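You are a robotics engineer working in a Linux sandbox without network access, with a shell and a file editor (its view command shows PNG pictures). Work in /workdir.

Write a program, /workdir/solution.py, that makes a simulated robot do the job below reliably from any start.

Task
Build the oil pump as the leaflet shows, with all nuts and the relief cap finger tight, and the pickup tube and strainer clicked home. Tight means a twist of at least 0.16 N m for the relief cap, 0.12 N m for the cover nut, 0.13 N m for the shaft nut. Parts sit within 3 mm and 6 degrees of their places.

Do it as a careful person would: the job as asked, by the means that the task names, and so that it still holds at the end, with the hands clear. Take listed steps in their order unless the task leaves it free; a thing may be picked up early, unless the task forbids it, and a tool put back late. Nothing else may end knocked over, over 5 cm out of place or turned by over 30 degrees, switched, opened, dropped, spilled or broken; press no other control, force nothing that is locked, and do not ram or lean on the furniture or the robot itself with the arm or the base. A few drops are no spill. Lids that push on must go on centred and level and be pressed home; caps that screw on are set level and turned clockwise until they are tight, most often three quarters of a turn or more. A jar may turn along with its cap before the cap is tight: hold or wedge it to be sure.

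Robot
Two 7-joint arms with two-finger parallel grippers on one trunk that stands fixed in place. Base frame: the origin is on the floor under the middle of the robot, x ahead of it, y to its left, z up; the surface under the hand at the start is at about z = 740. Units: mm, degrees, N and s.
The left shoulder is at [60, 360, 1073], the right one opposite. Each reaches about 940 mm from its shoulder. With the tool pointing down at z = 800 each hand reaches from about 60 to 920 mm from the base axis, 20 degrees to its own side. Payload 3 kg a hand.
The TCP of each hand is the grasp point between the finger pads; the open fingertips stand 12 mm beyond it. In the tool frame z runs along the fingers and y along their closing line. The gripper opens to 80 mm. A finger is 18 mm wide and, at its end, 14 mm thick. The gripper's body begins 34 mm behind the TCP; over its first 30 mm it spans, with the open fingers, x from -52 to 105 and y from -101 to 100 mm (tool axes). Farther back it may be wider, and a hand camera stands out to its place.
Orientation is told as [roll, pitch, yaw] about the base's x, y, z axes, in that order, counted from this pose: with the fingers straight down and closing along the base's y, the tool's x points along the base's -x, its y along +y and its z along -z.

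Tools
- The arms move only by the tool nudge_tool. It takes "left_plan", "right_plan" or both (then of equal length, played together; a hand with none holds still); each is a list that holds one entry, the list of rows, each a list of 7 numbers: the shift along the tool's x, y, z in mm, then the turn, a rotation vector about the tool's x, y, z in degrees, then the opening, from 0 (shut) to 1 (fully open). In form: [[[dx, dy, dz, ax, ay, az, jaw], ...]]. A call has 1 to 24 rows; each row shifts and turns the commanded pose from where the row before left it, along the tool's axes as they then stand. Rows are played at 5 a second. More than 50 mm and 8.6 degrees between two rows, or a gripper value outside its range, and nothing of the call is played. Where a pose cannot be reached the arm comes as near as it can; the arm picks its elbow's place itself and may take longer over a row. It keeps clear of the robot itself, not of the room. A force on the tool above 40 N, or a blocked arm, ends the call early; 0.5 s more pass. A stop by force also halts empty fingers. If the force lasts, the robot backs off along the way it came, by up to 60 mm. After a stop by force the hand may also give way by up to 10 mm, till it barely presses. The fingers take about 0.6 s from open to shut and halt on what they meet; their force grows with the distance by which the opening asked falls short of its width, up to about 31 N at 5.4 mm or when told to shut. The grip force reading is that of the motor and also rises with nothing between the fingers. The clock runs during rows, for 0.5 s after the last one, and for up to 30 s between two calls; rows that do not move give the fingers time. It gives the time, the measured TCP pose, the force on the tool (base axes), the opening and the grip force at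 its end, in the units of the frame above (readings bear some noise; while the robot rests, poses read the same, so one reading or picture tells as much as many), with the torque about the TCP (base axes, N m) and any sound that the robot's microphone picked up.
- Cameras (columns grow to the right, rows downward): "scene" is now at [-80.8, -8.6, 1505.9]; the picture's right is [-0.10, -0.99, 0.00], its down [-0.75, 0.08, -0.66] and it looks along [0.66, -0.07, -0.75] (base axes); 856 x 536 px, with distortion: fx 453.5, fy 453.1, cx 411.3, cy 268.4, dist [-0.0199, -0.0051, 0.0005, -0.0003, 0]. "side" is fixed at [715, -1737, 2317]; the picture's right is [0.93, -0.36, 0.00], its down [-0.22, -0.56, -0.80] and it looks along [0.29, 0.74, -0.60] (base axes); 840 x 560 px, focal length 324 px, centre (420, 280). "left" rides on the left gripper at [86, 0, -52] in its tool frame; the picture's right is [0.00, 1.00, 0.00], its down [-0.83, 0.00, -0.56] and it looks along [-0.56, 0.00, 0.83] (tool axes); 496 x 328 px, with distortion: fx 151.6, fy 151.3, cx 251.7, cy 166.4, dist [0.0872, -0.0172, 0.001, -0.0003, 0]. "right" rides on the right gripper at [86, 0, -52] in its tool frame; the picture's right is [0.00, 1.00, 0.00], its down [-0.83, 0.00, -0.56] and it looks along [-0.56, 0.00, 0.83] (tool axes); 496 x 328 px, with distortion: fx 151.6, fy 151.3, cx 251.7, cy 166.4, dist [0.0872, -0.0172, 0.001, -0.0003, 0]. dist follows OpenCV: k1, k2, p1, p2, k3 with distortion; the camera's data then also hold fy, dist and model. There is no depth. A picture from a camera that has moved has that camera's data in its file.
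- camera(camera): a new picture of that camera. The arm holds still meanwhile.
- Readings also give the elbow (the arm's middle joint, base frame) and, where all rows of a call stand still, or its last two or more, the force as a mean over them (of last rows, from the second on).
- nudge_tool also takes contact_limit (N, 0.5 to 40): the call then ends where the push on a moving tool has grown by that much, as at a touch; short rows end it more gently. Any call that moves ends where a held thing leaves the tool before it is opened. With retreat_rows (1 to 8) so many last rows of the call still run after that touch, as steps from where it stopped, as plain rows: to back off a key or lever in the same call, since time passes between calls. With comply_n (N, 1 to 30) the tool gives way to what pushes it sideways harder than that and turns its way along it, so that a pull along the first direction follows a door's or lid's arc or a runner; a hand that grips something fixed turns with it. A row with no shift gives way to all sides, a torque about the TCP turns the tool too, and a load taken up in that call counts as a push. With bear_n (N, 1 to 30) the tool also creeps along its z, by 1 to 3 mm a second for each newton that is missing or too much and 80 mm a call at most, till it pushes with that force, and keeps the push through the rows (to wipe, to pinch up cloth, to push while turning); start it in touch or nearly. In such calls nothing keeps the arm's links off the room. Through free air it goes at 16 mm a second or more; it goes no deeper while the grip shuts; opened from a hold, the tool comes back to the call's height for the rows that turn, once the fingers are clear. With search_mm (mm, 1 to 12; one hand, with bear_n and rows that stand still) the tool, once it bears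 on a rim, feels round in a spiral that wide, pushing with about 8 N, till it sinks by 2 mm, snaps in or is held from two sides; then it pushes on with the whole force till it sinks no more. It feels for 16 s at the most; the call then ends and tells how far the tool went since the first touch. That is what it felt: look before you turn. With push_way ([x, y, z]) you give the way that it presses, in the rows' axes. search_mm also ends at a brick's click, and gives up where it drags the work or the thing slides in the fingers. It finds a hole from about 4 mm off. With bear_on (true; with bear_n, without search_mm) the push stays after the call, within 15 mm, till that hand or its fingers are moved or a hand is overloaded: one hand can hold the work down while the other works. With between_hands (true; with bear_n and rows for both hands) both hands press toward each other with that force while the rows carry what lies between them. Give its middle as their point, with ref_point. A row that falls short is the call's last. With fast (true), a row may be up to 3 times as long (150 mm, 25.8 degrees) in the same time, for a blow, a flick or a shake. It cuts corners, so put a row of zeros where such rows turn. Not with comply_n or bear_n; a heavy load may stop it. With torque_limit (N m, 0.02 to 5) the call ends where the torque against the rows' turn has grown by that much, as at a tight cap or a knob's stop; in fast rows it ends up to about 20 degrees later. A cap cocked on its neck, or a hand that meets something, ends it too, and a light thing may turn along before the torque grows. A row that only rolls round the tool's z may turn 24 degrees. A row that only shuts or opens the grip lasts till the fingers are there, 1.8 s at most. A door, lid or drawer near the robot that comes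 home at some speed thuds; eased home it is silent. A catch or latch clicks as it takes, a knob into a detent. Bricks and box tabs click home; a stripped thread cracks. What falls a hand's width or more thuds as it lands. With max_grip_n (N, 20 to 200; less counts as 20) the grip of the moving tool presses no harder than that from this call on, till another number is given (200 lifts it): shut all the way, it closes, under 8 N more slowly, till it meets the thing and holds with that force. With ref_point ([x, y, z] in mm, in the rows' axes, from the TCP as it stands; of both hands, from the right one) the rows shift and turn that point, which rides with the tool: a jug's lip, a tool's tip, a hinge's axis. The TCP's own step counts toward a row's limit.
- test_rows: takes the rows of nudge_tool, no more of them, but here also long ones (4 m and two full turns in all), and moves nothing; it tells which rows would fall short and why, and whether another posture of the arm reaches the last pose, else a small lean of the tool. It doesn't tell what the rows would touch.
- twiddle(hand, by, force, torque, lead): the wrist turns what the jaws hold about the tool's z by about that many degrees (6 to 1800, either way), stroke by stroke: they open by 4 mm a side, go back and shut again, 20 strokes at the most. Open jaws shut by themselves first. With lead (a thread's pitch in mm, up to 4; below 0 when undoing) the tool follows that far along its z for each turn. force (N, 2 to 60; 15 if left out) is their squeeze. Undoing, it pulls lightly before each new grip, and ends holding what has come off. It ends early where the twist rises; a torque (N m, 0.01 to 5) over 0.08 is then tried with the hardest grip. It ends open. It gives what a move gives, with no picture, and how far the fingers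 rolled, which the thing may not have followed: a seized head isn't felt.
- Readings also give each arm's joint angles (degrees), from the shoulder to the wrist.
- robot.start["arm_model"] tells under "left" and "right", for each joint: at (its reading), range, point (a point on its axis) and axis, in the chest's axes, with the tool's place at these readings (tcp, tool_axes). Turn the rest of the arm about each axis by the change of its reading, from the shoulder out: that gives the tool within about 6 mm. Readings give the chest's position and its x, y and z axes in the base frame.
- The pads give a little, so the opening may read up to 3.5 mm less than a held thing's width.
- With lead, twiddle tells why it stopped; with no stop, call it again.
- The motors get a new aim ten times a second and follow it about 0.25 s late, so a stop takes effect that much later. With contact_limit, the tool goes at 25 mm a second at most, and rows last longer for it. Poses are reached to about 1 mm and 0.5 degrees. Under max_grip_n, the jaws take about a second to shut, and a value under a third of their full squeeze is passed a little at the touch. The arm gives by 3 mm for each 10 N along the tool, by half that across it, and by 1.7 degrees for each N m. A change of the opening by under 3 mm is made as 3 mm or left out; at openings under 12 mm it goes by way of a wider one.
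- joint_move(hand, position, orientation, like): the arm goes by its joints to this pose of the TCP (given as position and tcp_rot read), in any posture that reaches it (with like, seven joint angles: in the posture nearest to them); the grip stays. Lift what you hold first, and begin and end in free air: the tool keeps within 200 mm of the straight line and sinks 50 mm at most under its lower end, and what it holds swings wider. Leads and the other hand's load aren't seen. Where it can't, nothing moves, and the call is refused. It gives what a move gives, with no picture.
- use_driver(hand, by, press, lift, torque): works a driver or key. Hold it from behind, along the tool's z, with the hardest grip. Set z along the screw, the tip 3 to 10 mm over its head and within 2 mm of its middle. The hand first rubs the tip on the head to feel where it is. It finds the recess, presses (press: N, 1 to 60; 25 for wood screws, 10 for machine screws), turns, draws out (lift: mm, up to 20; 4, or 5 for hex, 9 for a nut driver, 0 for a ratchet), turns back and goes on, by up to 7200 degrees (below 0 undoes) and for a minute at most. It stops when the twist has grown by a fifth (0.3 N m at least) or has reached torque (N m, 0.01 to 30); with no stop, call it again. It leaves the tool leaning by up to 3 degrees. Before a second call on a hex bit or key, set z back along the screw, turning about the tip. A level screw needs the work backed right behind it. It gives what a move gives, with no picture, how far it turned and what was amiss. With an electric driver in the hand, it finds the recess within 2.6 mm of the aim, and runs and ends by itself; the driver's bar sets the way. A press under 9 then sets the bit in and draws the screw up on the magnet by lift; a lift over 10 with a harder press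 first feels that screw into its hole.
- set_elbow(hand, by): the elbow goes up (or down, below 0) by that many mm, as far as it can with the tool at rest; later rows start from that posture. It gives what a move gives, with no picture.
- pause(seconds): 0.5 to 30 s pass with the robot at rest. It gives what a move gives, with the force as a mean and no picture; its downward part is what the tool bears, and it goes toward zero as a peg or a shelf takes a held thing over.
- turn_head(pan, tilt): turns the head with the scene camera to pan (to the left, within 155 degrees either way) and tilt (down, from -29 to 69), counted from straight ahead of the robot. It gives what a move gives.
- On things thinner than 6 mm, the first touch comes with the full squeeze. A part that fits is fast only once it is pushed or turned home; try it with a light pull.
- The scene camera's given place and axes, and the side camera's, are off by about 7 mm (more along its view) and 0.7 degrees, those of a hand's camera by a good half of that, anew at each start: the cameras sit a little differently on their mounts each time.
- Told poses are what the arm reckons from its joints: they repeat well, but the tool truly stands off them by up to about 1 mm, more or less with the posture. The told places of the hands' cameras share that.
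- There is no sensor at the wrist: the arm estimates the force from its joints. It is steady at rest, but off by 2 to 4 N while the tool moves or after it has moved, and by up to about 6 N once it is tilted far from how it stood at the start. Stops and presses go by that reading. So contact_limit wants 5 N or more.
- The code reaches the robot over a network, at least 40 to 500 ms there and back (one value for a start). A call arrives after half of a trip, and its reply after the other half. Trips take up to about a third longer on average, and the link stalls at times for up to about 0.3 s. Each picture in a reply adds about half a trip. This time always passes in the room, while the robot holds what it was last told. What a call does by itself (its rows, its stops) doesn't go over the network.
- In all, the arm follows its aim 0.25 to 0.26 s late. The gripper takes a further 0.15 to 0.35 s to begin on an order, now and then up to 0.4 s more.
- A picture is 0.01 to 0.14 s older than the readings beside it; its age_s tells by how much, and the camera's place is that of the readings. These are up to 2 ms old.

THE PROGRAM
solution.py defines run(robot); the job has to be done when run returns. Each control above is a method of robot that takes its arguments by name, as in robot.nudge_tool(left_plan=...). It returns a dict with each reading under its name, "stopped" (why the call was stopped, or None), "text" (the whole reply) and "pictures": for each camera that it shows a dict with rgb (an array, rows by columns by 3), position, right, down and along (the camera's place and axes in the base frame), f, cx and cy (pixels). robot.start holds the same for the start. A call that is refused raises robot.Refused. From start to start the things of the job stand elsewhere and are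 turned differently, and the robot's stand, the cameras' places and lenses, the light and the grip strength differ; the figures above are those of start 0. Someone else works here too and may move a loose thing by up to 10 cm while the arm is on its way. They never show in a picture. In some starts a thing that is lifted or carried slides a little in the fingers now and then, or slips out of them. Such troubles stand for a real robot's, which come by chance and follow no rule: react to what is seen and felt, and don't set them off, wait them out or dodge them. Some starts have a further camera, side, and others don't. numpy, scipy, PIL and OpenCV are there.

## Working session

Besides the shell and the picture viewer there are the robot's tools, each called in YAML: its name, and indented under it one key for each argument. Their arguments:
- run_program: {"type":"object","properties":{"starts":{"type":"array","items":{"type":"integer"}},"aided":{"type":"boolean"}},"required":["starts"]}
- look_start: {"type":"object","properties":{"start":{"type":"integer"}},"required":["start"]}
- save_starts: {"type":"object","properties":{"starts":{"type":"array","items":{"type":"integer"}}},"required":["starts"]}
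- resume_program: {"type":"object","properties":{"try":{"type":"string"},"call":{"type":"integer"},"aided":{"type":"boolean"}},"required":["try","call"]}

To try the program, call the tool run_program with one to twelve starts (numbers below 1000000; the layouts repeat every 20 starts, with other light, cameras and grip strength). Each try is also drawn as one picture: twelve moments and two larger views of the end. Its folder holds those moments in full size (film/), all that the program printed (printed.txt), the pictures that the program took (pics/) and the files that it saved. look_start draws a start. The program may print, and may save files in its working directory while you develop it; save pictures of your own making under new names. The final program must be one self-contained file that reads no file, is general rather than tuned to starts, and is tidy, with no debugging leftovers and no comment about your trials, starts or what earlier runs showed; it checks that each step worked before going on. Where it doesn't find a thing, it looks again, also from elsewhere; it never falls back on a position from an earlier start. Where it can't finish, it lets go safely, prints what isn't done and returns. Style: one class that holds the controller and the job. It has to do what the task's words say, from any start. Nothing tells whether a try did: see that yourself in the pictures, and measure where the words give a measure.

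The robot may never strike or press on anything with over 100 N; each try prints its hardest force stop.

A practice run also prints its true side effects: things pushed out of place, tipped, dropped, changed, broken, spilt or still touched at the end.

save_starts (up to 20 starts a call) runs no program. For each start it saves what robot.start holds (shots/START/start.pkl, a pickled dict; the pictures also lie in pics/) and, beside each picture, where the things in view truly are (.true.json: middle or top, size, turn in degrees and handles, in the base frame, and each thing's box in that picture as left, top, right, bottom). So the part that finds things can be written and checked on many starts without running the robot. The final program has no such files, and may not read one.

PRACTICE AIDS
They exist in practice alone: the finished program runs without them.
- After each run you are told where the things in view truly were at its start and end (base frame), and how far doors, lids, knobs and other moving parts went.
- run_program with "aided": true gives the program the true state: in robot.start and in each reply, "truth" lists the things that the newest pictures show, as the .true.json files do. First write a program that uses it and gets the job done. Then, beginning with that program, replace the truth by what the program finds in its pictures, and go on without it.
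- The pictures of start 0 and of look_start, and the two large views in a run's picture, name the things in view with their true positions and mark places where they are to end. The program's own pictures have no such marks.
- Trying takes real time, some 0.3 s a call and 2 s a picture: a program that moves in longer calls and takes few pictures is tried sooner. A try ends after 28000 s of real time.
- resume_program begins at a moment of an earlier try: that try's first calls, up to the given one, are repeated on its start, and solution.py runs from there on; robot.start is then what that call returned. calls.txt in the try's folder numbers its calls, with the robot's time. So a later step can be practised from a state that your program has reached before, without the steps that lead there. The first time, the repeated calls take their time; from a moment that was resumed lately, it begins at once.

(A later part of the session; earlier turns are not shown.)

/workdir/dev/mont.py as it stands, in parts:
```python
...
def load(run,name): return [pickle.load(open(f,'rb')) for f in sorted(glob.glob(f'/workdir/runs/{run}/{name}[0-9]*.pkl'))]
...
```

```bash
cd /workdir; ls; ls dev runs shots; cat dev/base.py dev/arm.py
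```

```text
dev
pics
runs
shots
solution.py
start0
v
dev:
arm.py
base.py
cal0.pkl
e1.py
e10.py
e11.py
e12.py
e13.py
e14.py
e15.py
e16.py
e2.py
e3.py
e4.py
e5.py
e6.py
e7.py
e8.py
e9.py
fit.py
g1.pkl
g1.py
g2.py
g3.py
g4.py
kin.py
mont.py
t1.py
t2.py

runs:
002_start0
003_start0
004_start0
005_start0
006_start0
007_start0
008_start0
009_start0
010_start0
011_start0
012_start0
013_start0
014_start0
015_start0
016_start0
017_start0
018_start0
019_start0

shots:
0
1
10
11
12
13
14
15
16
17
18
19
2
3
4
5
6
7
8
9
import numpy as np, cv2, pickle, json, time
from scipy.spatial.transform import Rotation as Rot
R0=np.diag([-1.,1.,-1.])
def rpy2R(r): return Rot.from_euler('xyz',r,degrees=True).as_matrix()@R0
def R2rpy(R): return Rot.from_matrix(R@R0).as_euler('xyz',degrees=True)
class Cam:
    def __init__(s,p):
        s.rgb=p.get('rgb'); s.c=np.array(p['position'],float)
        s.R=np.array([p['right'],p['down'],p['along']],float)
        s.K=np.array([[p['f'],0,p['cx']],[0,p.get('fy',p['f']),p['cy']],[0,0,1.]])
        s.d=np.array(p.get('dist',[0]*5),float)
    def proj(s,P):
        P=np.asarray(P,float); q=(P-s.c)@s.R.T
        x=q[...,0]/q[...,2]; y=q[...,1]/q[...,2]; r=x*x+y*y; k1,k2,p1,p2,k3=s.d
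        g=1+k1*r+k2*r*r+k3*r**3
        return np.stack([s.K[0,0]*(x*g+2*p1*x*y+p2*(r+2*x*x))+s.K[0,2],s.K[1,1]*(y*g+p1*(r+2*y*y)+2*p2*x*y)+s.K[1,2]],-1)
    def ray(s,uv):
        uv=np.asarray(uv,float); n=cv2.undistortPointsIter(uv.reshape(-1,1,2),s.K,s.d,None,None,(3,50,1e-9)).reshape(-1,2)
        return (np.c_[n,np.ones(len(n))]@s.R).reshape(uv.shape[:-1]+(3,))
    def onz(s,uv,z):
        d=s.ray(uv); return s.c+d*((z-s.c[2])/d[...,2])[...,None]
class Bot:
    def __init__(s,robot):
        s.r=robot; s.last=robot.start; s.jaw={'left':1.,'right':1.}; s.n=0; s.log=[]
    def pose(s,h): return np.array(s.last[h+'_position'],float),rpy2R(s.last[h+'_tcp_rot'])
    def call(s,name,**kw):
        t=time.time(); o=getattr(s.r,name)(**kw); s.n+=1
        if 'left_position' in o: s.last=o
        return o
    def rows(s,p,R,p1,R1,jaw,step=45,ang=8):
        rv=Rot.from_matrix(R.T@R1).as_rotvec(degrees=True)
        n=max(1,int(np.ceil(max(np.linalg.norm(p1-p)/step,np.linalg.norm(rv)/ang))))
        out=[];Rk=R;dR=Rot.from_rotvec(rv/n,degrees=True).as_matrix()
        for k in range(n):
            out.append([*map(float,Rk.T@(p1-p)/n),*map(float,rv/n),float(jaw)]); Rk=Rk@dR
        return out
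    def go(s,h,p1,R1=None,jaw=None,step=45,**kw):
        p,R=s.pose(h)
        if R1 is None: R1=R
        if np.shape(R1)==(3,): R1=rpy2R(R1)
        if jaw is not None: s.jaw[h]=jaw
        rows=s.rows(p,R,np.array(p1,float),R1,s.jaw[h],step)
        for k in range(0,len(rows),24):
            o=s.call('nudge_tool',**{h+'_plan':[rows[k:k+24]]},**kw)
            if o['stopped']: break
        print('   ',h,s.last[h+'_position'],s.last[h+'_tcp_rot'],s.last[h+'_contact_force'],s.last[h+'_moment'],s.last[h+'_grip_width'],'t',s.last['clock'])
        return o
    def keep(s,o,name):
        pickle.dump(o,open(name+'.pkl','wb'))
    def cam_to(s,h,c,rpy):
        R=rpy2R(rpy); return s.go(h,np.array(c,float)-R@np.array([86,0,-52.]),R)
    def snap(s,h,name):
        o=s.call('camera',camera=h); d=dict(o['pictures'][h]); d['tcp']=s.pose(h) if h!='scene' else None; d['truth']=o.get('truth'); d['read']={k:v for k,v in s.last.items() if k not in('pictures',)}
        pickle.dump(d,open(name+'.pkl','wb')); return d
def Ryaw(yaw,pitch=0,roll=0): return rpy2R([roll,pitch,yaw])
class Arm:
    def __init__(s,b,h):
        s.b=b; s.h=h; s.sync(); s.jaw=min(1,b.last[h+'_grip_width']/80) if b.last[h+'_grasp_force']<5 else 0
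    def meas(s): return s.b.pose(s.h)
    def sync(s): s.p,s.R=s.meas(); s.n=0
    def rd(s,k): return s.b.last[s.h+'_'+k]
    def show(s,tag=''):
        if tag in('','fine') and not s.b.last['stopped']: return
        tag=f"#{s.b.n} {tag} "+(s.b.last['stopped'] or '').replace("the force on the tool changed by as much as was asked","touch").split("; the commanded")[0]
        o=s.b.last; extra=[l[:230] for l in o["text"].split("\n") if not l.startswith(("left","right","chest","head","clock","stopped","stops so"))]
        print(f"   {tag} {s.h[0]} {s.rd('position')} {s.rd('tcp_rot')} F{s.rd('contact_force')} M{s.rd('moment')} w{s.rd('grip_width')} g{s.rd('grasp_force')} j7 {s.rd('joint angles')[6]} t{o['clock']}",extra or '')
    def raw(s,rows,tag='',**kw):
        o=s.b.call('nudge_tool',**{s.h+'_plan':[[[float(v) for v in r] for r in rows]]},**kw); s.sync(); s.jaw=rows[-1][6]; s.show(tag); return o
    def to(s,p1,R1=None,jaw=None,step=45,tag='',hold=0,**kw):
        if R1 is None: R1=s.R
        if np.shape(R1)==(): R1=Ryaw(R1)
        if jaw is not None: s.jaw=jaw
        p1=np.array(p1,float); rows=s.b.rows(s.p,s.R,p1,R1,s.jaw,step)+[[0,0,0,0,0,0,s.jaw]]*hold
        for k in range(0,len(rows),24):
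            o=s.b.call('nudge_tool',**{s.h+'_plan':[rows[k:k+24]]},**kw)
            if o['stopped']: break
        m,Rm=s.meas()
        if o['stopped'] or np.linalg.norm(m-p1)>4: s.sync()
        else:
            s.p,s.R=p1,R1
            if s.n<4 and not kw:
                s.n+=1; g=1/(s.n+1); s.p=s.p+g*(m-s.p); s.R=s.R@Rot.from_rotvec(g*Rot.from_matrix(s.R.T@Rm).as_rotvec()).as_matrix()
        s.show(tag); return o
    def z(s,z,**kw): return s.to([s.p[0],s.p[1],z],**kw)
    def fine(s,p1,R1=None,tol=.35):
        p1=np.array(p1,float)
        if R1 is None: R1=s.R
        s.to(p1,R1)
        for k in range(4):
            e=p1-s.meas()[0]
            if np.hypot(*e[:2])<tol: break
            s.to(s.p+e*[.7,.7,0],R1,tag='fine')
    def grip(s,w,**kw):
        s.jaw=w/80; o=s.b.call('nudge_tool',**{s.h+'_plan':[[[0,0,0,0,0,0,s.jaw]]]},**kw); s.show('grip'); return o
    def travel(s,p,yaw,zs=900,jaw=None):
        if s.p[2]<zs-1: s.z(zs)
        s.to([p[0],p[1],zs],yaw,jaw=jaw)
    def look(s,name): return s.b.snap(s.h,name)
def Rz(a):
    a=np.radians(a); return np.array([[np.cos(a),-np.sin(a),0],[np.sin(a),np.cos(a),0],[0,0,1]])
def B(x,y,z=0): return np.array([620.3,-19.1,z])+Rz(-2.65)@np.array([x,y,0])
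def truth(b,names):
    o=b.call('camera',camera='scene')
    print('TRUTH',[(t['name'],t['centre'],t['foot_top_z'],t['yaw'],t['tilt']) for t in o['truth'] if any(n in t['name'] for n in names)])

def where(b,name,near=None):
    o=b.call('camera',camera='scene'); T=[t for t in o['truth'] if t['name']==name]
    t=min(T,key=lambda t:np.hypot(t['centre'][0]-near[0],t['centre'][1]-near[1])); print('at',name,t['centre'],t['yaw']); return np.array(t['centre'][:2]),t['yaw']
def tw(A,tag='twiddle',**kw):
    o=A.b.call('twiddle',hand=A.h,**kw); A.sync(); A.jaw=A.rd('grip_width')/80; A.show(tag); return o
def pick(A,name,near,z,opening,yaw=None,dyaw=0,zs=900,off=[0,0]):
    b=A.b; p,y=where(b,name,near)
    for k in range(3):
        A.travel(p+Rz(y)[:2,:2]@off,y+dyaw if yaw is None else yaw,jaw=opening/80,zs=zs); A.fine([*(p+Rz(y)[:2,:2]@off),z+25])
        q,y=where(b,name,p)
        if np.hypot(*(q-p))<1.5: break
        p=q
    A.z(z); A.grip(0)
def strokes(A,n,ang,wopen,tq=.3,lead=1.5):
    """hand is open at the stroke's start"""
    m=int(np.ceil(ang/24)); p=A.p.copy(); R=A.R.copy(); j=wopen/80
    for k in range(n):
        o=A.b.call('nudge_tool',**{A.h+'_plan':[[[0,0,0,0,0,0,0]]+[[0,0,0,0,0,ang/m,0]]*m]},torque_limit=tq); A.jaw=0
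        A.show(f'stroke{k}')
        if o['stopped']: A.sync(); return True
        dz=lead*ang/360
        A.b.call('nudge_tool',**{A.h+'_plan':[[[0,0,0,0,0,0,j]]+[[0,0,0,0,0,-ang/m,j]]*m+[[0,0,dz,0,0,0,j]]]}); A.jaw=j; A.p=A.p-[0,0,dz]
```

```bash
cd /workdir; cat dev/kin.py dev/mont.py dev/fit.py; cat shots/0/pics/000_scene.true.json | head -c 5000
```

```text
import sys; sys.path.insert(0,'/workdir/dev')
from base import *
def Rz(a):
    a=np.radians(a); return np.array([[np.cos(a),-np.sin(a),0],[np.sin(a),np.cos(a),0],[0,0,1]])
def Ryaw(yaw,pitch=0,roll=0): return rpy2R([roll,pitch,yaw])
class Kin:
    def __init__(s,start,h):
        m=start['arm_model'][h]; s.q0=np.array(m['at']); s.lim=np.array(m['range']); o=np.array(start['chest position']); A=np.array(start['chest axes']).T
        s.P=np.array(m['point'])@A.T+o; s.A=np.array(m['axis'])@A.T; s.tcp=A@m['tcp']+o; s.Rt=A@np.array(m['tool_axes']).T
        side=1 if h=='right' else -1
        w=s.P[5]; a6=s.A[5]*side; f=s.A[4]*np.sign(s.A[4]@(w-s.P[3])); z=s.Rt[:,2]; x=s.Rt[:,0]; y=s.Rt[:,1]; t=s.tcp
        # (last joint that moves it, a, b, r)
        s.caps=[(3,s.P[3]-60*s.A[3],s.P[3]+60*s.A[3],65),(4,w-384*f,w-230*f,60),(4,w-230*f+20*a6,w-100*f+90*a6,40),(4,w-100*f+90*a6,w+80*a6,42),(4,w+50*a6,w+85*a6,52),
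                (5,w-5*a6,w+20*a6,52),(5,t-250*z,t-160*z,47),(6,t-150*z,t-110*z,46),(6,t-72*z-75*y,t-72*z+75*y,33),(6,t-66*z-38*x,t-66*z+90*x,21)]
    def fk(s,q):
        R=np.eye(3); p=np.zeros(3); T=[]; ax=[]; pt=[]
        for i in range(7):
            a=R@s.A[i]; c=R@s.P[i]+p; ax.append(a); pt.append(c)
            Q=Rot.from_rotvec(a*np.radians(q[i]-s.q0[i])).as_matrix(); R=Q@R; p=Q@(p-c)+c; T.append((R,p))
        return R@s.tcp+p,R@s.Rt,T,np.array(ax),np.array(pt)
    def ik(s,q,p,R,rest=None,n=30,k=0.):
        q=np.array(q,float)
        for it in range(n):
            p0,R0_,T,ax,pt=s.fk(q); e=np.r_[(p-p0)/300,Rot.from_matrix(R@R0_.T).as_rotvec()]
            J=np.vstack([np.cross(ax,p0-pt).T/300,ax.T]); Ji=J.T@np.linalg.inv(J@J.T+1e-4*np.eye(6)); d=Ji@e
            if rest is not None: d+=k*(np.eye(7)-Ji@J)@np.radians(rest-q)
            d*=min(1,.3/np.abs(d).max()); q=np.clip(q+np.degrees(d),s.lim[:,0]+2,s.lim[:,1]-2)
            if np.abs(e).max()<1e-4 and rest is None: break
        return q,np.abs(e).max()
    def follow(s,q,p1,R1,**kw):
        p,R=s.fk(q)[:2]; rv=Rot.from_matrix(R.T@R1).as_rotvec(); n=12
        for t in np.arange(1,n+1)/n: q,e=s.ik(q,p+t*(p1-p),R@Rot.from_rotvec(t*rv).as_matrix(),n=5 if t<1 else 15,**kw)
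        return q,e
    def balls(s,q):
        T=s.fk(q)[2]; o=[]
        for k,(j,a,b,r) in enumerate(s.caps):
            for t in np.linspace(0,1,6): o.append([*(T[j][0]@(a+t*(b-a))+T[j][1]),r,k])
        return np.array(o)
def gap(a,b):
    d=np.linalg.norm(a[:,None,:3]-b[None,:,:3],axis=-1)-a[:,None,3]-b[None,:,3]; i,j=np.unravel_index(d.argmin(),d.shape); return round(d.min()),int(a[i,4]),int(b[j,4])
if __name__=='__main__':
    st=pickle.load(open('/workdir/shots/0/start.pkl','rb')); L=Kin(st,'left'); R=Kin(st,'right')
    qr=[40.4,33.4,-8.7,106.6,7.2,40.4,-72.3]
    for ql in([9.4,17.9,15.4,132.0,91.7,35.6,-138.9],[13.2,28.1,17.2,123.9,97.8,30.6,-143.4],[-26.3,51.1,61.5,124.1,71.7,1.7,-138.0]):
        a,b=L.balls(ql),R.balls(qr); print(L.fk(ql)[0].round(1),R2rpy(L.fk(ql)[1]).round(1),R.fk(qr)[0].round(1),gap(a,b),gap(a[a[:,4]<7],b[b[:,4]<7]))
    print(L.follow(L.q0,np.array([546.4,24.3,835.3]),Ryaw(-80,-50)))
    print(R.follow(R.q0,np.array([603,-18.3,846.8]),Ryaw(100)))
import sys,pickle,glob,cv2,numpy as np
sys.path.insert(0,'/workdir/dev')
from base import *
def mont(ims,cols,out):
    ims=list(ims)
    while len(ims)%cols: ims.append(ims[0]*0)
    cv2.imwrite(out,np.vstack([np.hstack(ims[j:j+cols]) for j in range(0,len(ims),cols)])[...,::-1])
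def crop(d,P,half,k,gam=0.7):
    c=Cam(d); u=c.proj(P)
    M=np.array([[k,0,half*k-k*u[0]],[0,k,half*k-k*u[1]]])
    im=cv2.warpAffine(d['rgb'],M,(int(2*half*k),int(2*half*k)),flags=cv2.INTER_CUBIC)
    return (255*(im/255.)**gam).astype(np.uint8)[::-1,::-1]
def load(run,name): return [pickle.load(open(f,'rb')) for f in sorted(glob.glob(f'/workdir/runs/{run}/{name}[0-9]*.pkl'))]
def ortho(d,P,yaw,hx,hy,k,gam=0.7,grid=10,cam=None,U=None,V=None):
    c=cam or Cam(d); a=np.radians(yaw)
    ex=np.array([np.cos(a),np.sin(a),0]) if U is None else U; ey=np.array([-np.sin(a),np.cos(a),0]) if V is None else V
    X,Y=np.meshgrid((np.arange(int(2*hx*k))+.5)/k-hx,hy-(np.arange(int(2*hy*k))+.5)/k)
    uv=c.proj(np.array(P,float)+X[...,None]*ex+Y[...,None]*ey).astype(np.float32)
    im=cv2.remap(d['rgb'],uv[...,0],uv[...,1],cv2.INTER_CUBIC)
    im=(255*(im/255.)**gam).astype(np.uint8)
    if grid:
        for x in np.arange(-(hx//grid)*grid,hx,grid):
            for y in np.arange(-(hy//grid)*grid,hy,grid):
                cv2.circle(im,(int((x+hx)*k),int((hy-y)*k)),2 if (x%50==0 and y%50==0) else 1,(255,0,0) if x and y else (255,255,0),-1)
    return im
from mont import *
from scipy.optimize import least_squares
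from scipy.ndimage import map_coordinates
def Rz(a):
    a=np.radians(a); return np.array([[np.cos(a),-np.sin(a),0],[np.sin(a),np.cos(a),0],[0,0,1]])
def circ(x,y,z,r,a0=0,a1=360,n=24):
    a=np.radians(np.linspace(a0,a1,n,endpoint=False)+(a1-a0)/n/2); u=np.c_[np.cos(a),np.sin(a),0*a]
    return np.array([x,y,z])+r*u, np.c_[-u[:,1],u[:,0],0*a]
def line(p,q,n=12):
    p=np.array(p,float);q=np.array(q,float); t=(np.arange(n)+.5)/n
    return p+t[:,None]*(q-p), np.tile((q-p)/np.linalg.norm(q-p),(n,1))
def sil(x,y,z0,z1,r,c,n=6,r1=None):
    d=np.array([x-c[0],y-c[1]]); L=np.linalg.norm(d); d/=L; o=[]
    r1=r if r1 is None else r1
    for s in(1,-1):
        k=min(r/L,.99); u=-d*k+s*np.array([-d[1],d[0]])*np.sqrt(1-k*k)
        o.append(line([x+r*u[0],y+r*u[1],z0],[x+r1*u[0],y+r1*u[1],z1],n))
    return np.vstack([o[0][0],o[1][0]]),np.vstack([o[0][1],o[1][1]])
def fixcam(d,e):
    c=Cam(d); R=d['tcp'][1]
    c.c=c.c+R@e[:3]; c.R=c.R@(R@Rot.from_rotvec(e[3:6],degrees=True).as_matrix()@R.T).T
    return c
def edges(img,uv,nv,rng):
    s=np.arange(-rng-1,rng+1.01,0.25)
    p=uv[:,None]+s[None,:,None]*nv[:,None]
    v=np.stack([map_coordinates(img[...,k],[p[...,1],p[...,0]],order=1,mode='nearest') for k in range(3)],-1)
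    g=np.linalg.norm(v[:,4:]-v[:,:-4],axis=-1); s=s[2:-2]
    gw=g*np.exp(-.5*(s/rng)**2)
    k=np.clip(gw.argmax(1),2,len(s)-3); i=np.arange(len(k))
    w=np.stack([np.maximum(g[i,np.clip(k+j,0,len(s)-1)]-.6*g[i,k],0) for j in range(-4,5)],1)
    off=s[k]+.25*(w*np.arange(-4,5)).sum(1)/np.maximum(w.sum(1),1e-6)
    ok=(uv[:,0]>3)&(uv[:,0]<img.shape[1]-4)&(uv[:,1]>3)&(uv[:,1]<img.shape[0]-4)
    return off,g[i,k]*ok
def fit(views,model,P,free,ranges=(6,4,3,2,1.5,1.5),prior={},thr=6):
    """model(P,view_index,campos)->(pts,tangents) in world"""
    P=dict(P)
    def cams(P): return [fixcam(d,np.array([P.get(d.get('hand','')+k,0) for k in('ex','ey','ez','ea','eb','ec')])) for d in views]
    for rng in ranges:
        obs=[]
        for i,(d,c) in enumerate(zip(views,cams(P))):
            X,T=model(P,i,c.c); uv=c.proj(X); t=c.proj(X+.05*T)-uv; t/=np.linalg.norm(t,axis=1)[:,None]+1e-9; nv=np.c_[t[:,1],-t[:,0]]
            off,g=edges(d['rgb'].astype(np.float32),uv,nv,rng); g=g*(((X-c.c)@c.R[2])>10)
            obs.append((uv+off[:,None]*nv,nv,np.sqrt(np.clip((g-thr)/20,0,1))))
        def res(x):
            Q=dict(P); Q.update(zip(free,x)); o=[]
            for i,(c,(m,nv,w)) in enumerate(zip(cams(Q),obs)):
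                o.append(np.nan_to_num(((c.proj(model(Q,i,c.c)[0])-m)*nv).sum(1)*w))
            o.append(np.array([(Q[k]-v[0])/v[1]*.3 for k,v in prior.items()]))
            return np.concatenate(o)
        r=least_squares(res,[P[k] for k in free],loss='cauchy',f_scale=rng/5,max_nfev=12); P.update(zip(free,r.x))
    try: sd=np.sqrt(np.diag(np.linalg.pinv(r.jac.T@r.jac)))*.3
    except: sd=r.x*0
    print('med res',np.median(np.abs(r.fun[r.fun!=0])).round(3),' '.join(f'{k}={v:.2f}({s:.2f})' for k,v,s in zip(free,r.x,sd)))
    return P,cams(P)
def overlay(d,c,X,P,half,k):
    u=c.proj(P); M=np.array([[k,0,half*k-k*u[0]],[0,k,half*k-k*u[1]]])
    im=cv2.warpAffine(d['rgb'],M,(int(2*half*k),int(2*half*k)),flags=cv2.INTER_CUBIC); im=(255*(im/255.)**.7).astype(np.uint8)
    for q in c.proj(X):
        q=M@np.r_[q,1]
        if np.all(np.abs(q)<5000): cv2.circle(im,(int(q[0]*16),int(q[1]*16)),16,(255,0,0),-1,cv2.LINE_AA,4)
    return im[::-1,::-1]
def cat(L): return np.vstack([l[0] for l in L]),np.vstack([l[1] for l in L])
{"time_s": 0.0, "things": [{"name": "oil pump body", "centre": [644.0, -20.0, 772.0], "size": [186.0, 104.0, 63.0], "yaw": -3.0, "tilt": 0, "foot_top_z": [740.0, 803.0], "box": [354, 210, 403, 282]}, {"name": "dowel", "centre": [624.0, 322.0, 765.0], "size": [10.0, 10.0, 42.0], "yaw": -90.0, "tilt": 0, "foot_top_z": [744.0, 786.0], "box": [219, 254, 228, 267]}, {"name": "dowel", "centre": [624.0, 272.0, 765.0], "size": [10.0, 10.0, 42.0], "yaw": -90.0, "tilt": 0, "foot_top_z": [744.0, 786.0], "box": [243, 252, 251, 265]}, {"name": "long-shaft gear", "centre": [680.0, 83.0, 790.0], "size": [42.0, 41.0, 100.0], "yaw": 29.0, "tilt": 0, "foot_top_z": [740.0, 840.0], "box": [323, 210, 343, 247]}, {"name": "short-shaft gear", "centre": [807.0, 189.0, 773.0], "size":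 [42.0, 41.0, 66.0], "yaw": 51.0, "tilt": 0, "foot_top_z": [740.0, 806.0], "box": [281, 188, 300, 213]}, {"name": "relief plunger", "centre": [594.0, 75.0, 753.0], "size": [16.0, 16.0, 26.0], "yaw": -53.0, "tilt": 0, "foot_top_z": [740.0, 766.0], "box": [333, 260, 342, 272]}, {"name": "relief spring", "centre": [533.0, 302.0, 758.0], "size": [15.0, 15.0, 36.0], "yaw": 26.0, "tilt": 0, "foot_top_z": [740.0, 776.0], "box": [222, 287, 234, 303]}, {"name": "pump cover", "centre": [629.0, -358.0, 752.0], "size": [140.0, 104.0, 24.0], "yaw": 2.0, "tilt": 0, "foot_top_z": [740.0, 764.0], "box": [493, 218, 552, 267]}, {"name": "flanged bush", "centre": [534.0, 242.0, 752.0], "size": [26.0, 26.0, 25.0], "yaw": -78.0, "tilt": 0, "foot_top_z": [740.0, 765.0], "box": [251, 286, 264, 301]}, {"name": "flanged bush", "centre": [495.0, 15.0, 752.0], "size": [26.0, 26.0, 25.0], "yaw": 108.0, "tilt": 0, "foot_top_z": [740.0, 765.0], "box": [359, 291, 372, 306]}, {"name": "drive gear", "centre": [705.0, -209.0, 750.0], "size": [66.0, 66.0, 20.0], "yaw": -137.0, "tilt": 0, "foot_top_z": [740.0, 760.0], "box": [441, 214, 468, 236]}, {"name": "relief cap", "centre": [545.0, 399.0, 755.0], "size": [30.0, 35.0, 31.0], "yaw": -17.0, "tilt": 0, "foot_top_z": [740.0, 771.0], "box": [174, 287, 193, 306]}, {"name": "cover nut", "centre": [500.0, -319.0, 745.0], "size": [22.0, 22.0, 11.0], "yaw": 27.0, "tilt": 0, "foot_top_z": [740.0, 751.0], "box": [516, 281, 526, 291]}, {"name": "cover nut", "centre": [427.0, -238.0, 745.0], "size": [22.0, 22.0, 11.0], "yaw": 17.0, "tilt": 0, "foot_top_z": [740.0, 751.0], "box": [487, 312, 498, 322]}, {"name": "cover nut", "centre": [579.0, -154.0, 745.0], "size": [22.0, 22.0, 11.0], "yaw": 108.0, "tilt": 0, "foot_top_z": [740.0, 751.0], "box": [436, 261, 445, 270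]}, {"name": "cover nut", "centre": [730.0, -409.0, 745.0], "size": [22.0, 22.0, 11.0], "yaw": -167.0, "tilt": 0, "foot_top_z": [740.0, 751.0], "box": [526, 207, 535, 216]}]}
```

View /workdir/start0/pics/000_scene.png

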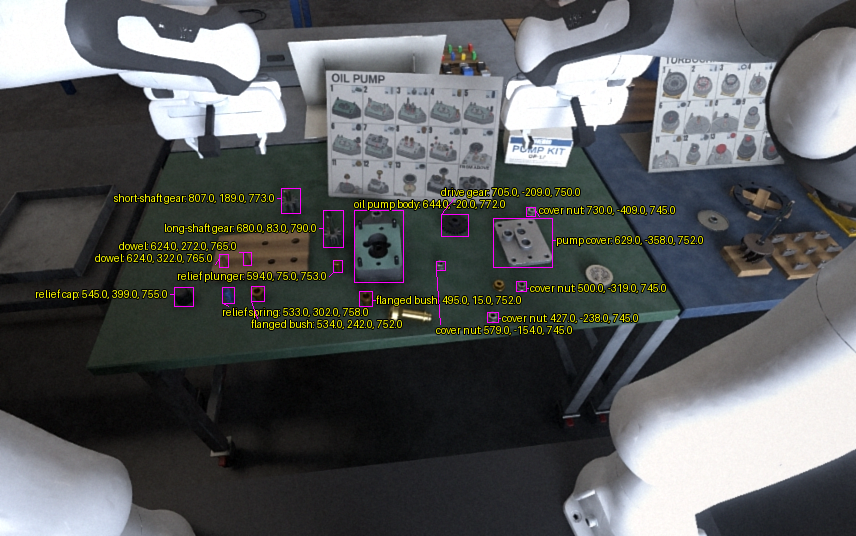

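View /workdir/shots/0/pics/000_left.png

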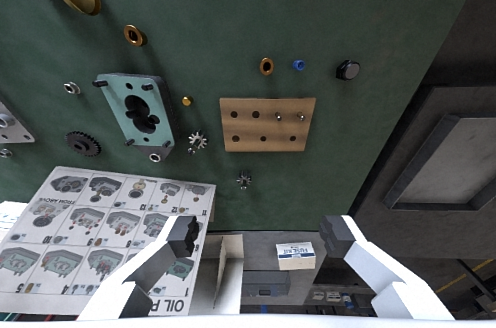

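```bash
cd /workdir; ls shots/3 shots/3/pics; python3 - <<'E'
import pickle,numpy as np,json
for n in range(20):
    s=pickle.load(open(f'shots/{n}/start.pkl','rb'))
    print(n,s['left_position'],s['left_tcp_rot'],s['right_position'],s['right_tcp_rot'],s['head pan, tilt'],s['chest position'],list(s['pictures']),s['pictures']['left']['rgb'].shape,round(s['pictures']['left']['f'],1),s['pictures']['scene']['rgb'].shape,round(s['pictures']['scene']['f']))
print(s.keys()); print({k:v for k,v in s['pictures']['left'].items() if k!='rgb'})
E
cat dev/e16.py dev/e15.py | head -120
```

```text
shots/3:
pics
start.pkl

shots/3/pics:
000_left.json
000_left.png
000_left.true.json
000_right.json
000_right.png
000_right.true.json
000_scene.json
000_scene.png
000_scene.true.json
000_side.json
000_side.png
000_side.true.json
0 [608.3, 217.3, 1062.4] [0.0, 0.0, -0.1] [578.6, -341.9, 1056.8] [0.0, 0.0, 0.0] [-5.9, 48.6] [0.1, -0.1, 1073.0] ['scene', 'right', 'left', 'side'] (328, 496, 3) 151.6 (536, 856, 3) 454
1 [616.7, 115.0, 1000.2] [0.0, 0.0, -0.1] [539.7, -421.6, 1061.2] [0.0, 0.0, 0.0] [-12.2, 50.0] [0.1, -0.0, 1073.0] ['scene', 'right', 'left', 'side'] (328, 496, 3) 151.6 (536, 856, 3) 419
2 [496.6, 186.1, 1071.6] [0.1, -0.1, -0.2] [583.5, -185.4, 1042.2] [0.0, 0.0, 0.0] [-16.1, 55.5] [-0.0, 0.1, 1073.0] ['scene', 'right', 'left', 'side'] (328, 496, 3) 151.6 (536, 856, 3) 374
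3 [516.0, 120.7, 1007.2] [0.0, 0.0, 0.0] [583.6, -283.0, 1092.0] [0.0, 0.0, 0.0] [-5.9, 47.8] [0.1, 0.1, 1072.9] ['scene', 'right', 'left', 'side'] (328, 496, 3) 151.6 (536, 856, 3) 372
4 [602.6, 172.0, 1031.8] [0.0, 0.0, 0.0] [573.4, -299.2, 1093.6] [0.0, 0.0, 0.0] [2.7, 48.0] [0.0, -0.0, 1073.0] ['scene', 'right', 'left', 'side'] (328, 496, 3) 151.6 (536, 856, 3) 382
5 [507.7, 273.9, 1092.7] [0.0, 0.0, 0.0] [603.7, -245.8, 1040.1] [0.0, 0.0, 0.0] [-4.3, 48.1] [-0.1, 0.0, 1073.2] ['scene', 'right', 'left', 'side'] (328, 496, 3) 151.6 (536, 856, 3) 376
6 [550.6, 238.7, 1070.9] [0.0, 0.0, 0.0] [588.5, -283.7, 1067.7] [0.0, 0.0, 0.0] [-5.0, 47.1] [0.0, -0.1, 1073.0] ['scene', 'right', 'left'] (328, 496, 3) 151.6 (536, 856, 3) 400
7 [408.0, 44.4, 1090.9] [0.0, 0.0, 0.0] [411.6, -451.7, 996.1] [0.0, 0.0, 0.0] [-18.0, 52.6] [-0.1, -0.0, 1072.9] ['scene', 'right', 'left', 'side'] (328, 496, 3) 151.6 (536, 856, 3) 438
8 [603.7, 326.4, 1083.2] [0.0, 0.0, 0.0] [503.5, -191.9, 1009.9] [0.0, 0.1, 0.0] [-5.5, 52.3] [-0.1, -0.1, 1073.1] ['scene', 'right', 'left', 'side'] (328, 496, 3) 151.6 (536, 856, 3) 371
9 [591.3, 214.7, 1079.2] [0.0, 0.0, 0.0] [496.3, -237.1, 1092.2] [-0.1, 0.1, 0.0] [-1.3, 49.4] [0.0, -0.1, 1072.9] ['scene', 'right', 'left', 'side'] (328, 496, 3) 151.6 (536, 856, 3) 381
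10 [408.2, 45.1, 1085.7] [0.1, 0.0, 0.0] [517.6, -393.5, 1021.3] [0.0, 0.0, 0.0] [-5.7, 46.6] [0.1, -0.1, 1072.9] ['scene', 'right', 'left', 'side'] (328, 496, 3) 151.6 (536, 856, 3) 398
11 [479.1, 76.6, 997.9] [0.0, 0.0, 0.0] [586.7, -324.0, 1043.7] [0.0, 0.0, 0.0] [-14.8, 50.6] [-0.0, -0.0, 1073.0] ['scene', 'right', 'left', 'side'] (328, 496, 3) 151.6 (536, 856, 3) 420
12 [583.0, -35.7, 1051.9] [0.0, -0.1, 0.0] [375.4, -359.9, 1060.6] [0.1, -0.2, -0.1] [-19.8, 53.2] [-0.1, 0.1, 1072.8] ['scene', 'right', 'left', 'side'] (328, 496, 3) 151.6 (536, 856, 3) 371
13 [539.8, 163.4, 1050.5] [0.0, 0.0, 0.0] [534.4, -235.5, 1006.4] [0.0, 0.0, 0.0] [5.3, 47.8] [-0.0, 0.1, 1073.2] ['scene', 'right', 'left', 'side'] (328, 496, 3) 151.6 (536, 856, 3) 414
14 [405.4, 64.7, 1072.5] [0.0, 0.0, 0.0] [492.3, -349.8, 1004.9] [0.0, 0.0, 0.1] [-8.5, 48.0] [0.0, -0.1, 1073.0] ['scene', 'right', 'left', 'side'] (328, 496, 3) 151.6 (536, 856, 3) 440
15 [485.2, 227.3, 1006.3] [0.0, 0.0, 0.0] [636.5, -130.5, 997.1] [0.0, 0.0, 0.0] [-4.8, 52.4] [-0.0, 0.1, 1073.1] ['scene', 'right', 'left', 'side'] (328, 496, 3) 151.6 (536, 856, 3) 408
16 [646.1, 179.0, 1045.6] [0.0, 0.0, 0.0] [589.2, -289.6, 1072.7] [0.0, 0.0, 0.0] [-2.7, 47.0] [-0.1, -0.2, 1072.9] ['scene', 'right', 'left', 'side'] (328, 496, 3) 151.6 (536, 856, 3) 394
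17 [526.7, 109.7, 1008.7] [0.0, 0.1, 0.0] [424.5, -295.5, 1079.5] [0.0, 0.0, 0.0] [-10.4, 49.3] [-0.1, 0.0, 1073.0] ['scene', 'right', 'left', 'side'] (328, 496, 3) 151.6 (536, 856, 3) 472
18 [482.2, 47.5, 994.0] [0.1, 0.1, 0.1] [430.2, -331.8, 1052.6] [0.0, -0.1, 0.2] [-17.9, 49.0] [-0.0, 0.1, 1073.0] ['scene', 'right', 'left', 'side'] (328, 496, 3) 151.6 (536, 856, 3) 429
19 [525.9, 149.9, 1080.1] [0.0, -0.1, 0.1] [633.3, -289.5, 1024.9] [0.0, -0.1, 0.0] [-5.9, 45.4] [-0.1, -0.0, 1073.0] ['scene', 'right', 'left', 'side'] (328, 496, 3) 151.6 (536, 856, 3) 472
dict_keys(['stopped', 'text', 'clock', 'left_position', 'left_tcp_rot', 'left_contact_force', 'left_moment', 'left_grip_width', 'left_grasp_force', 'left_joint angles', 'left_elbow', 'right_position', 'right_tcp_rot', 'right_contact_force', 'right_moment', 'right_grip_width', 'right_grasp_force', 'right_joint angles', 'right_elbow', 'chest position', 'chest axes', 'head pan, tilt', 'pictures', 'arm_model'])
{'position': array([ 439.9,  149.3, 1132.5]), 'right': array([-8.0e-04,  1.0e+00, -1.2e-03]), 'down': array([0.8264, 0.0013, 0.5631]), 'along': array([ 5.631e-01, -5.000e-04, -8.264e-01]), 'f': 151.6, 'cx': 251.7, 'cy': 166.4, 'fy': 151.3, 'dist': array([ 0.0872, -0.0172,  0.001 , -0.0003,  0.    ]), 'model': 'radial', 'age_s': 0.029}
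def tr(b,cam,names):
    o=b.call('camera',camera=cam); print('  T',[(t['name'][:9],t['centre'],t['foot_top_z'],t['yaw'],t['tilt']) for t in o['truth'] if any(n in t['name'] for n in names)])
def run(robot):
    b=Bot(robot); b.call('pause',seconds=.5); L=Arm(b,'left'); R=Arm(b,'right')
    N=['tube','strainer']
    for k in range(8):
        o=L.to(L.p-[0,0,2],hold=2,tag='push'); tr(b,'left',N); print([ (k,v) for k,v in o.items() if not k.startswith(('left','right','chest','head','text','pictures','truth'))])
        if L.rd('contact_force')[2]>28: break
    print(o['text'])
    L.look('t8'); L.grip(70); tr(b,'left',N); L.to(L.p-70*L.R[:,2]); L.to([500,300,980],0)
    R.travel([505,-496],0,jaw=1,zs=950); R.fine([505,-496,790]); R.look('s0'); R.z(753.5); R.grip(0); R.look('s1'); R.z(800); R.look('s2'); tr(b,'right',N)
    R.travel([636.6,12.4],0,zs=930); R.fine([636.6,12.4,894]); R.look('s3'); tr(b,'right',N)
    R.to([*R.p[:2],870],step=1.5,contact_limit=7,tag='insert'); R.look('s4'); tr(b,'right',N)
    for k in range(10):
        o=R.to(R.p-[0,0,2],hold=2,tag='push'); tr(b,'right',N); print([ (k,v) for k,v in o.items() if not k.startswith(('left','right','chest','head','text','pictures','truth'))])
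        if R.rd('contact_force')[2]>28: break
    R.grip(76); R.z(930); R.look('s5'); tr(b,'right',N)
def tr(b,cam,names):
    o=b.call('camera',camera=cam); print('  T',[(t['name'][:9],t['centre'],t['foot_top_z'],t['yaw'],t['tilt']) for t in o['truth'] if any(n in t['name'] for n in names)])
def run(robot):
    b=Bot(robot); b.call('pause',seconds=.5); L=Arm(b,'left'); R=Arm(b,'right')
    N=['tube','strainer','body']
    az=-98.3; t=45; tl=12.9
    U=Rz(az)@[np.cos(np.radians(tl)),0,-np.sin(np.radians(tl))]; C=np.array([441.3,-71.6,758.9])-36*U
    Rp=Ryaw(az+180,t); p=C-3*Rp[:,2]
    L.to([450,50,930],Ryaw(40,10)); L.to(p-110*Rp[:,2]+[0,0,30],Rp,tag='pre'); L.look('t0')
    L.fine(p-45*Rp[:,2]); L.look('t1')
    L.to(p,step=10,contact_limit=10,tag='at'); L.look('t2'); L.grip(0); L.look('t3'); tr(b,'left',N)
    L.z(820); L.look('t4'); tr(b,'left',N); L.z(950)
    beta=90-tl-t
    Ri=Ryaw(0,-beta); P=B(15,33)+[0,-.8,0]
    L.to([500,50,970],Ryaw(40,0)); L.to(P+[0,0,804+77+25]-3*Ri[:,2],Ri,tag='over'); L.look('t5'); tr(b,'left',N)
    L.fine(P+[0,0,804+77+6]-3*Ri[:,2]); L.look('t6'); tr(b,'left',N)
    L.to(P+[0,0,804+77-16]-3*Ri[:,2],step=1.5,contact_limit=7,tag='insert'); L.look('t7'); tr(b,'left',N)
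    for k in range(8):
        L.to(L.p-[0,0,1.5],hold=2,tag='push'); tr(b,'left',N)
        if L.rd('contact_force')[2]>28: break
    L.look('t8'); L.grip(70); tr(b,'left',N); L.to(L.p-60*Ri[:,2]); L.look('t9')
```

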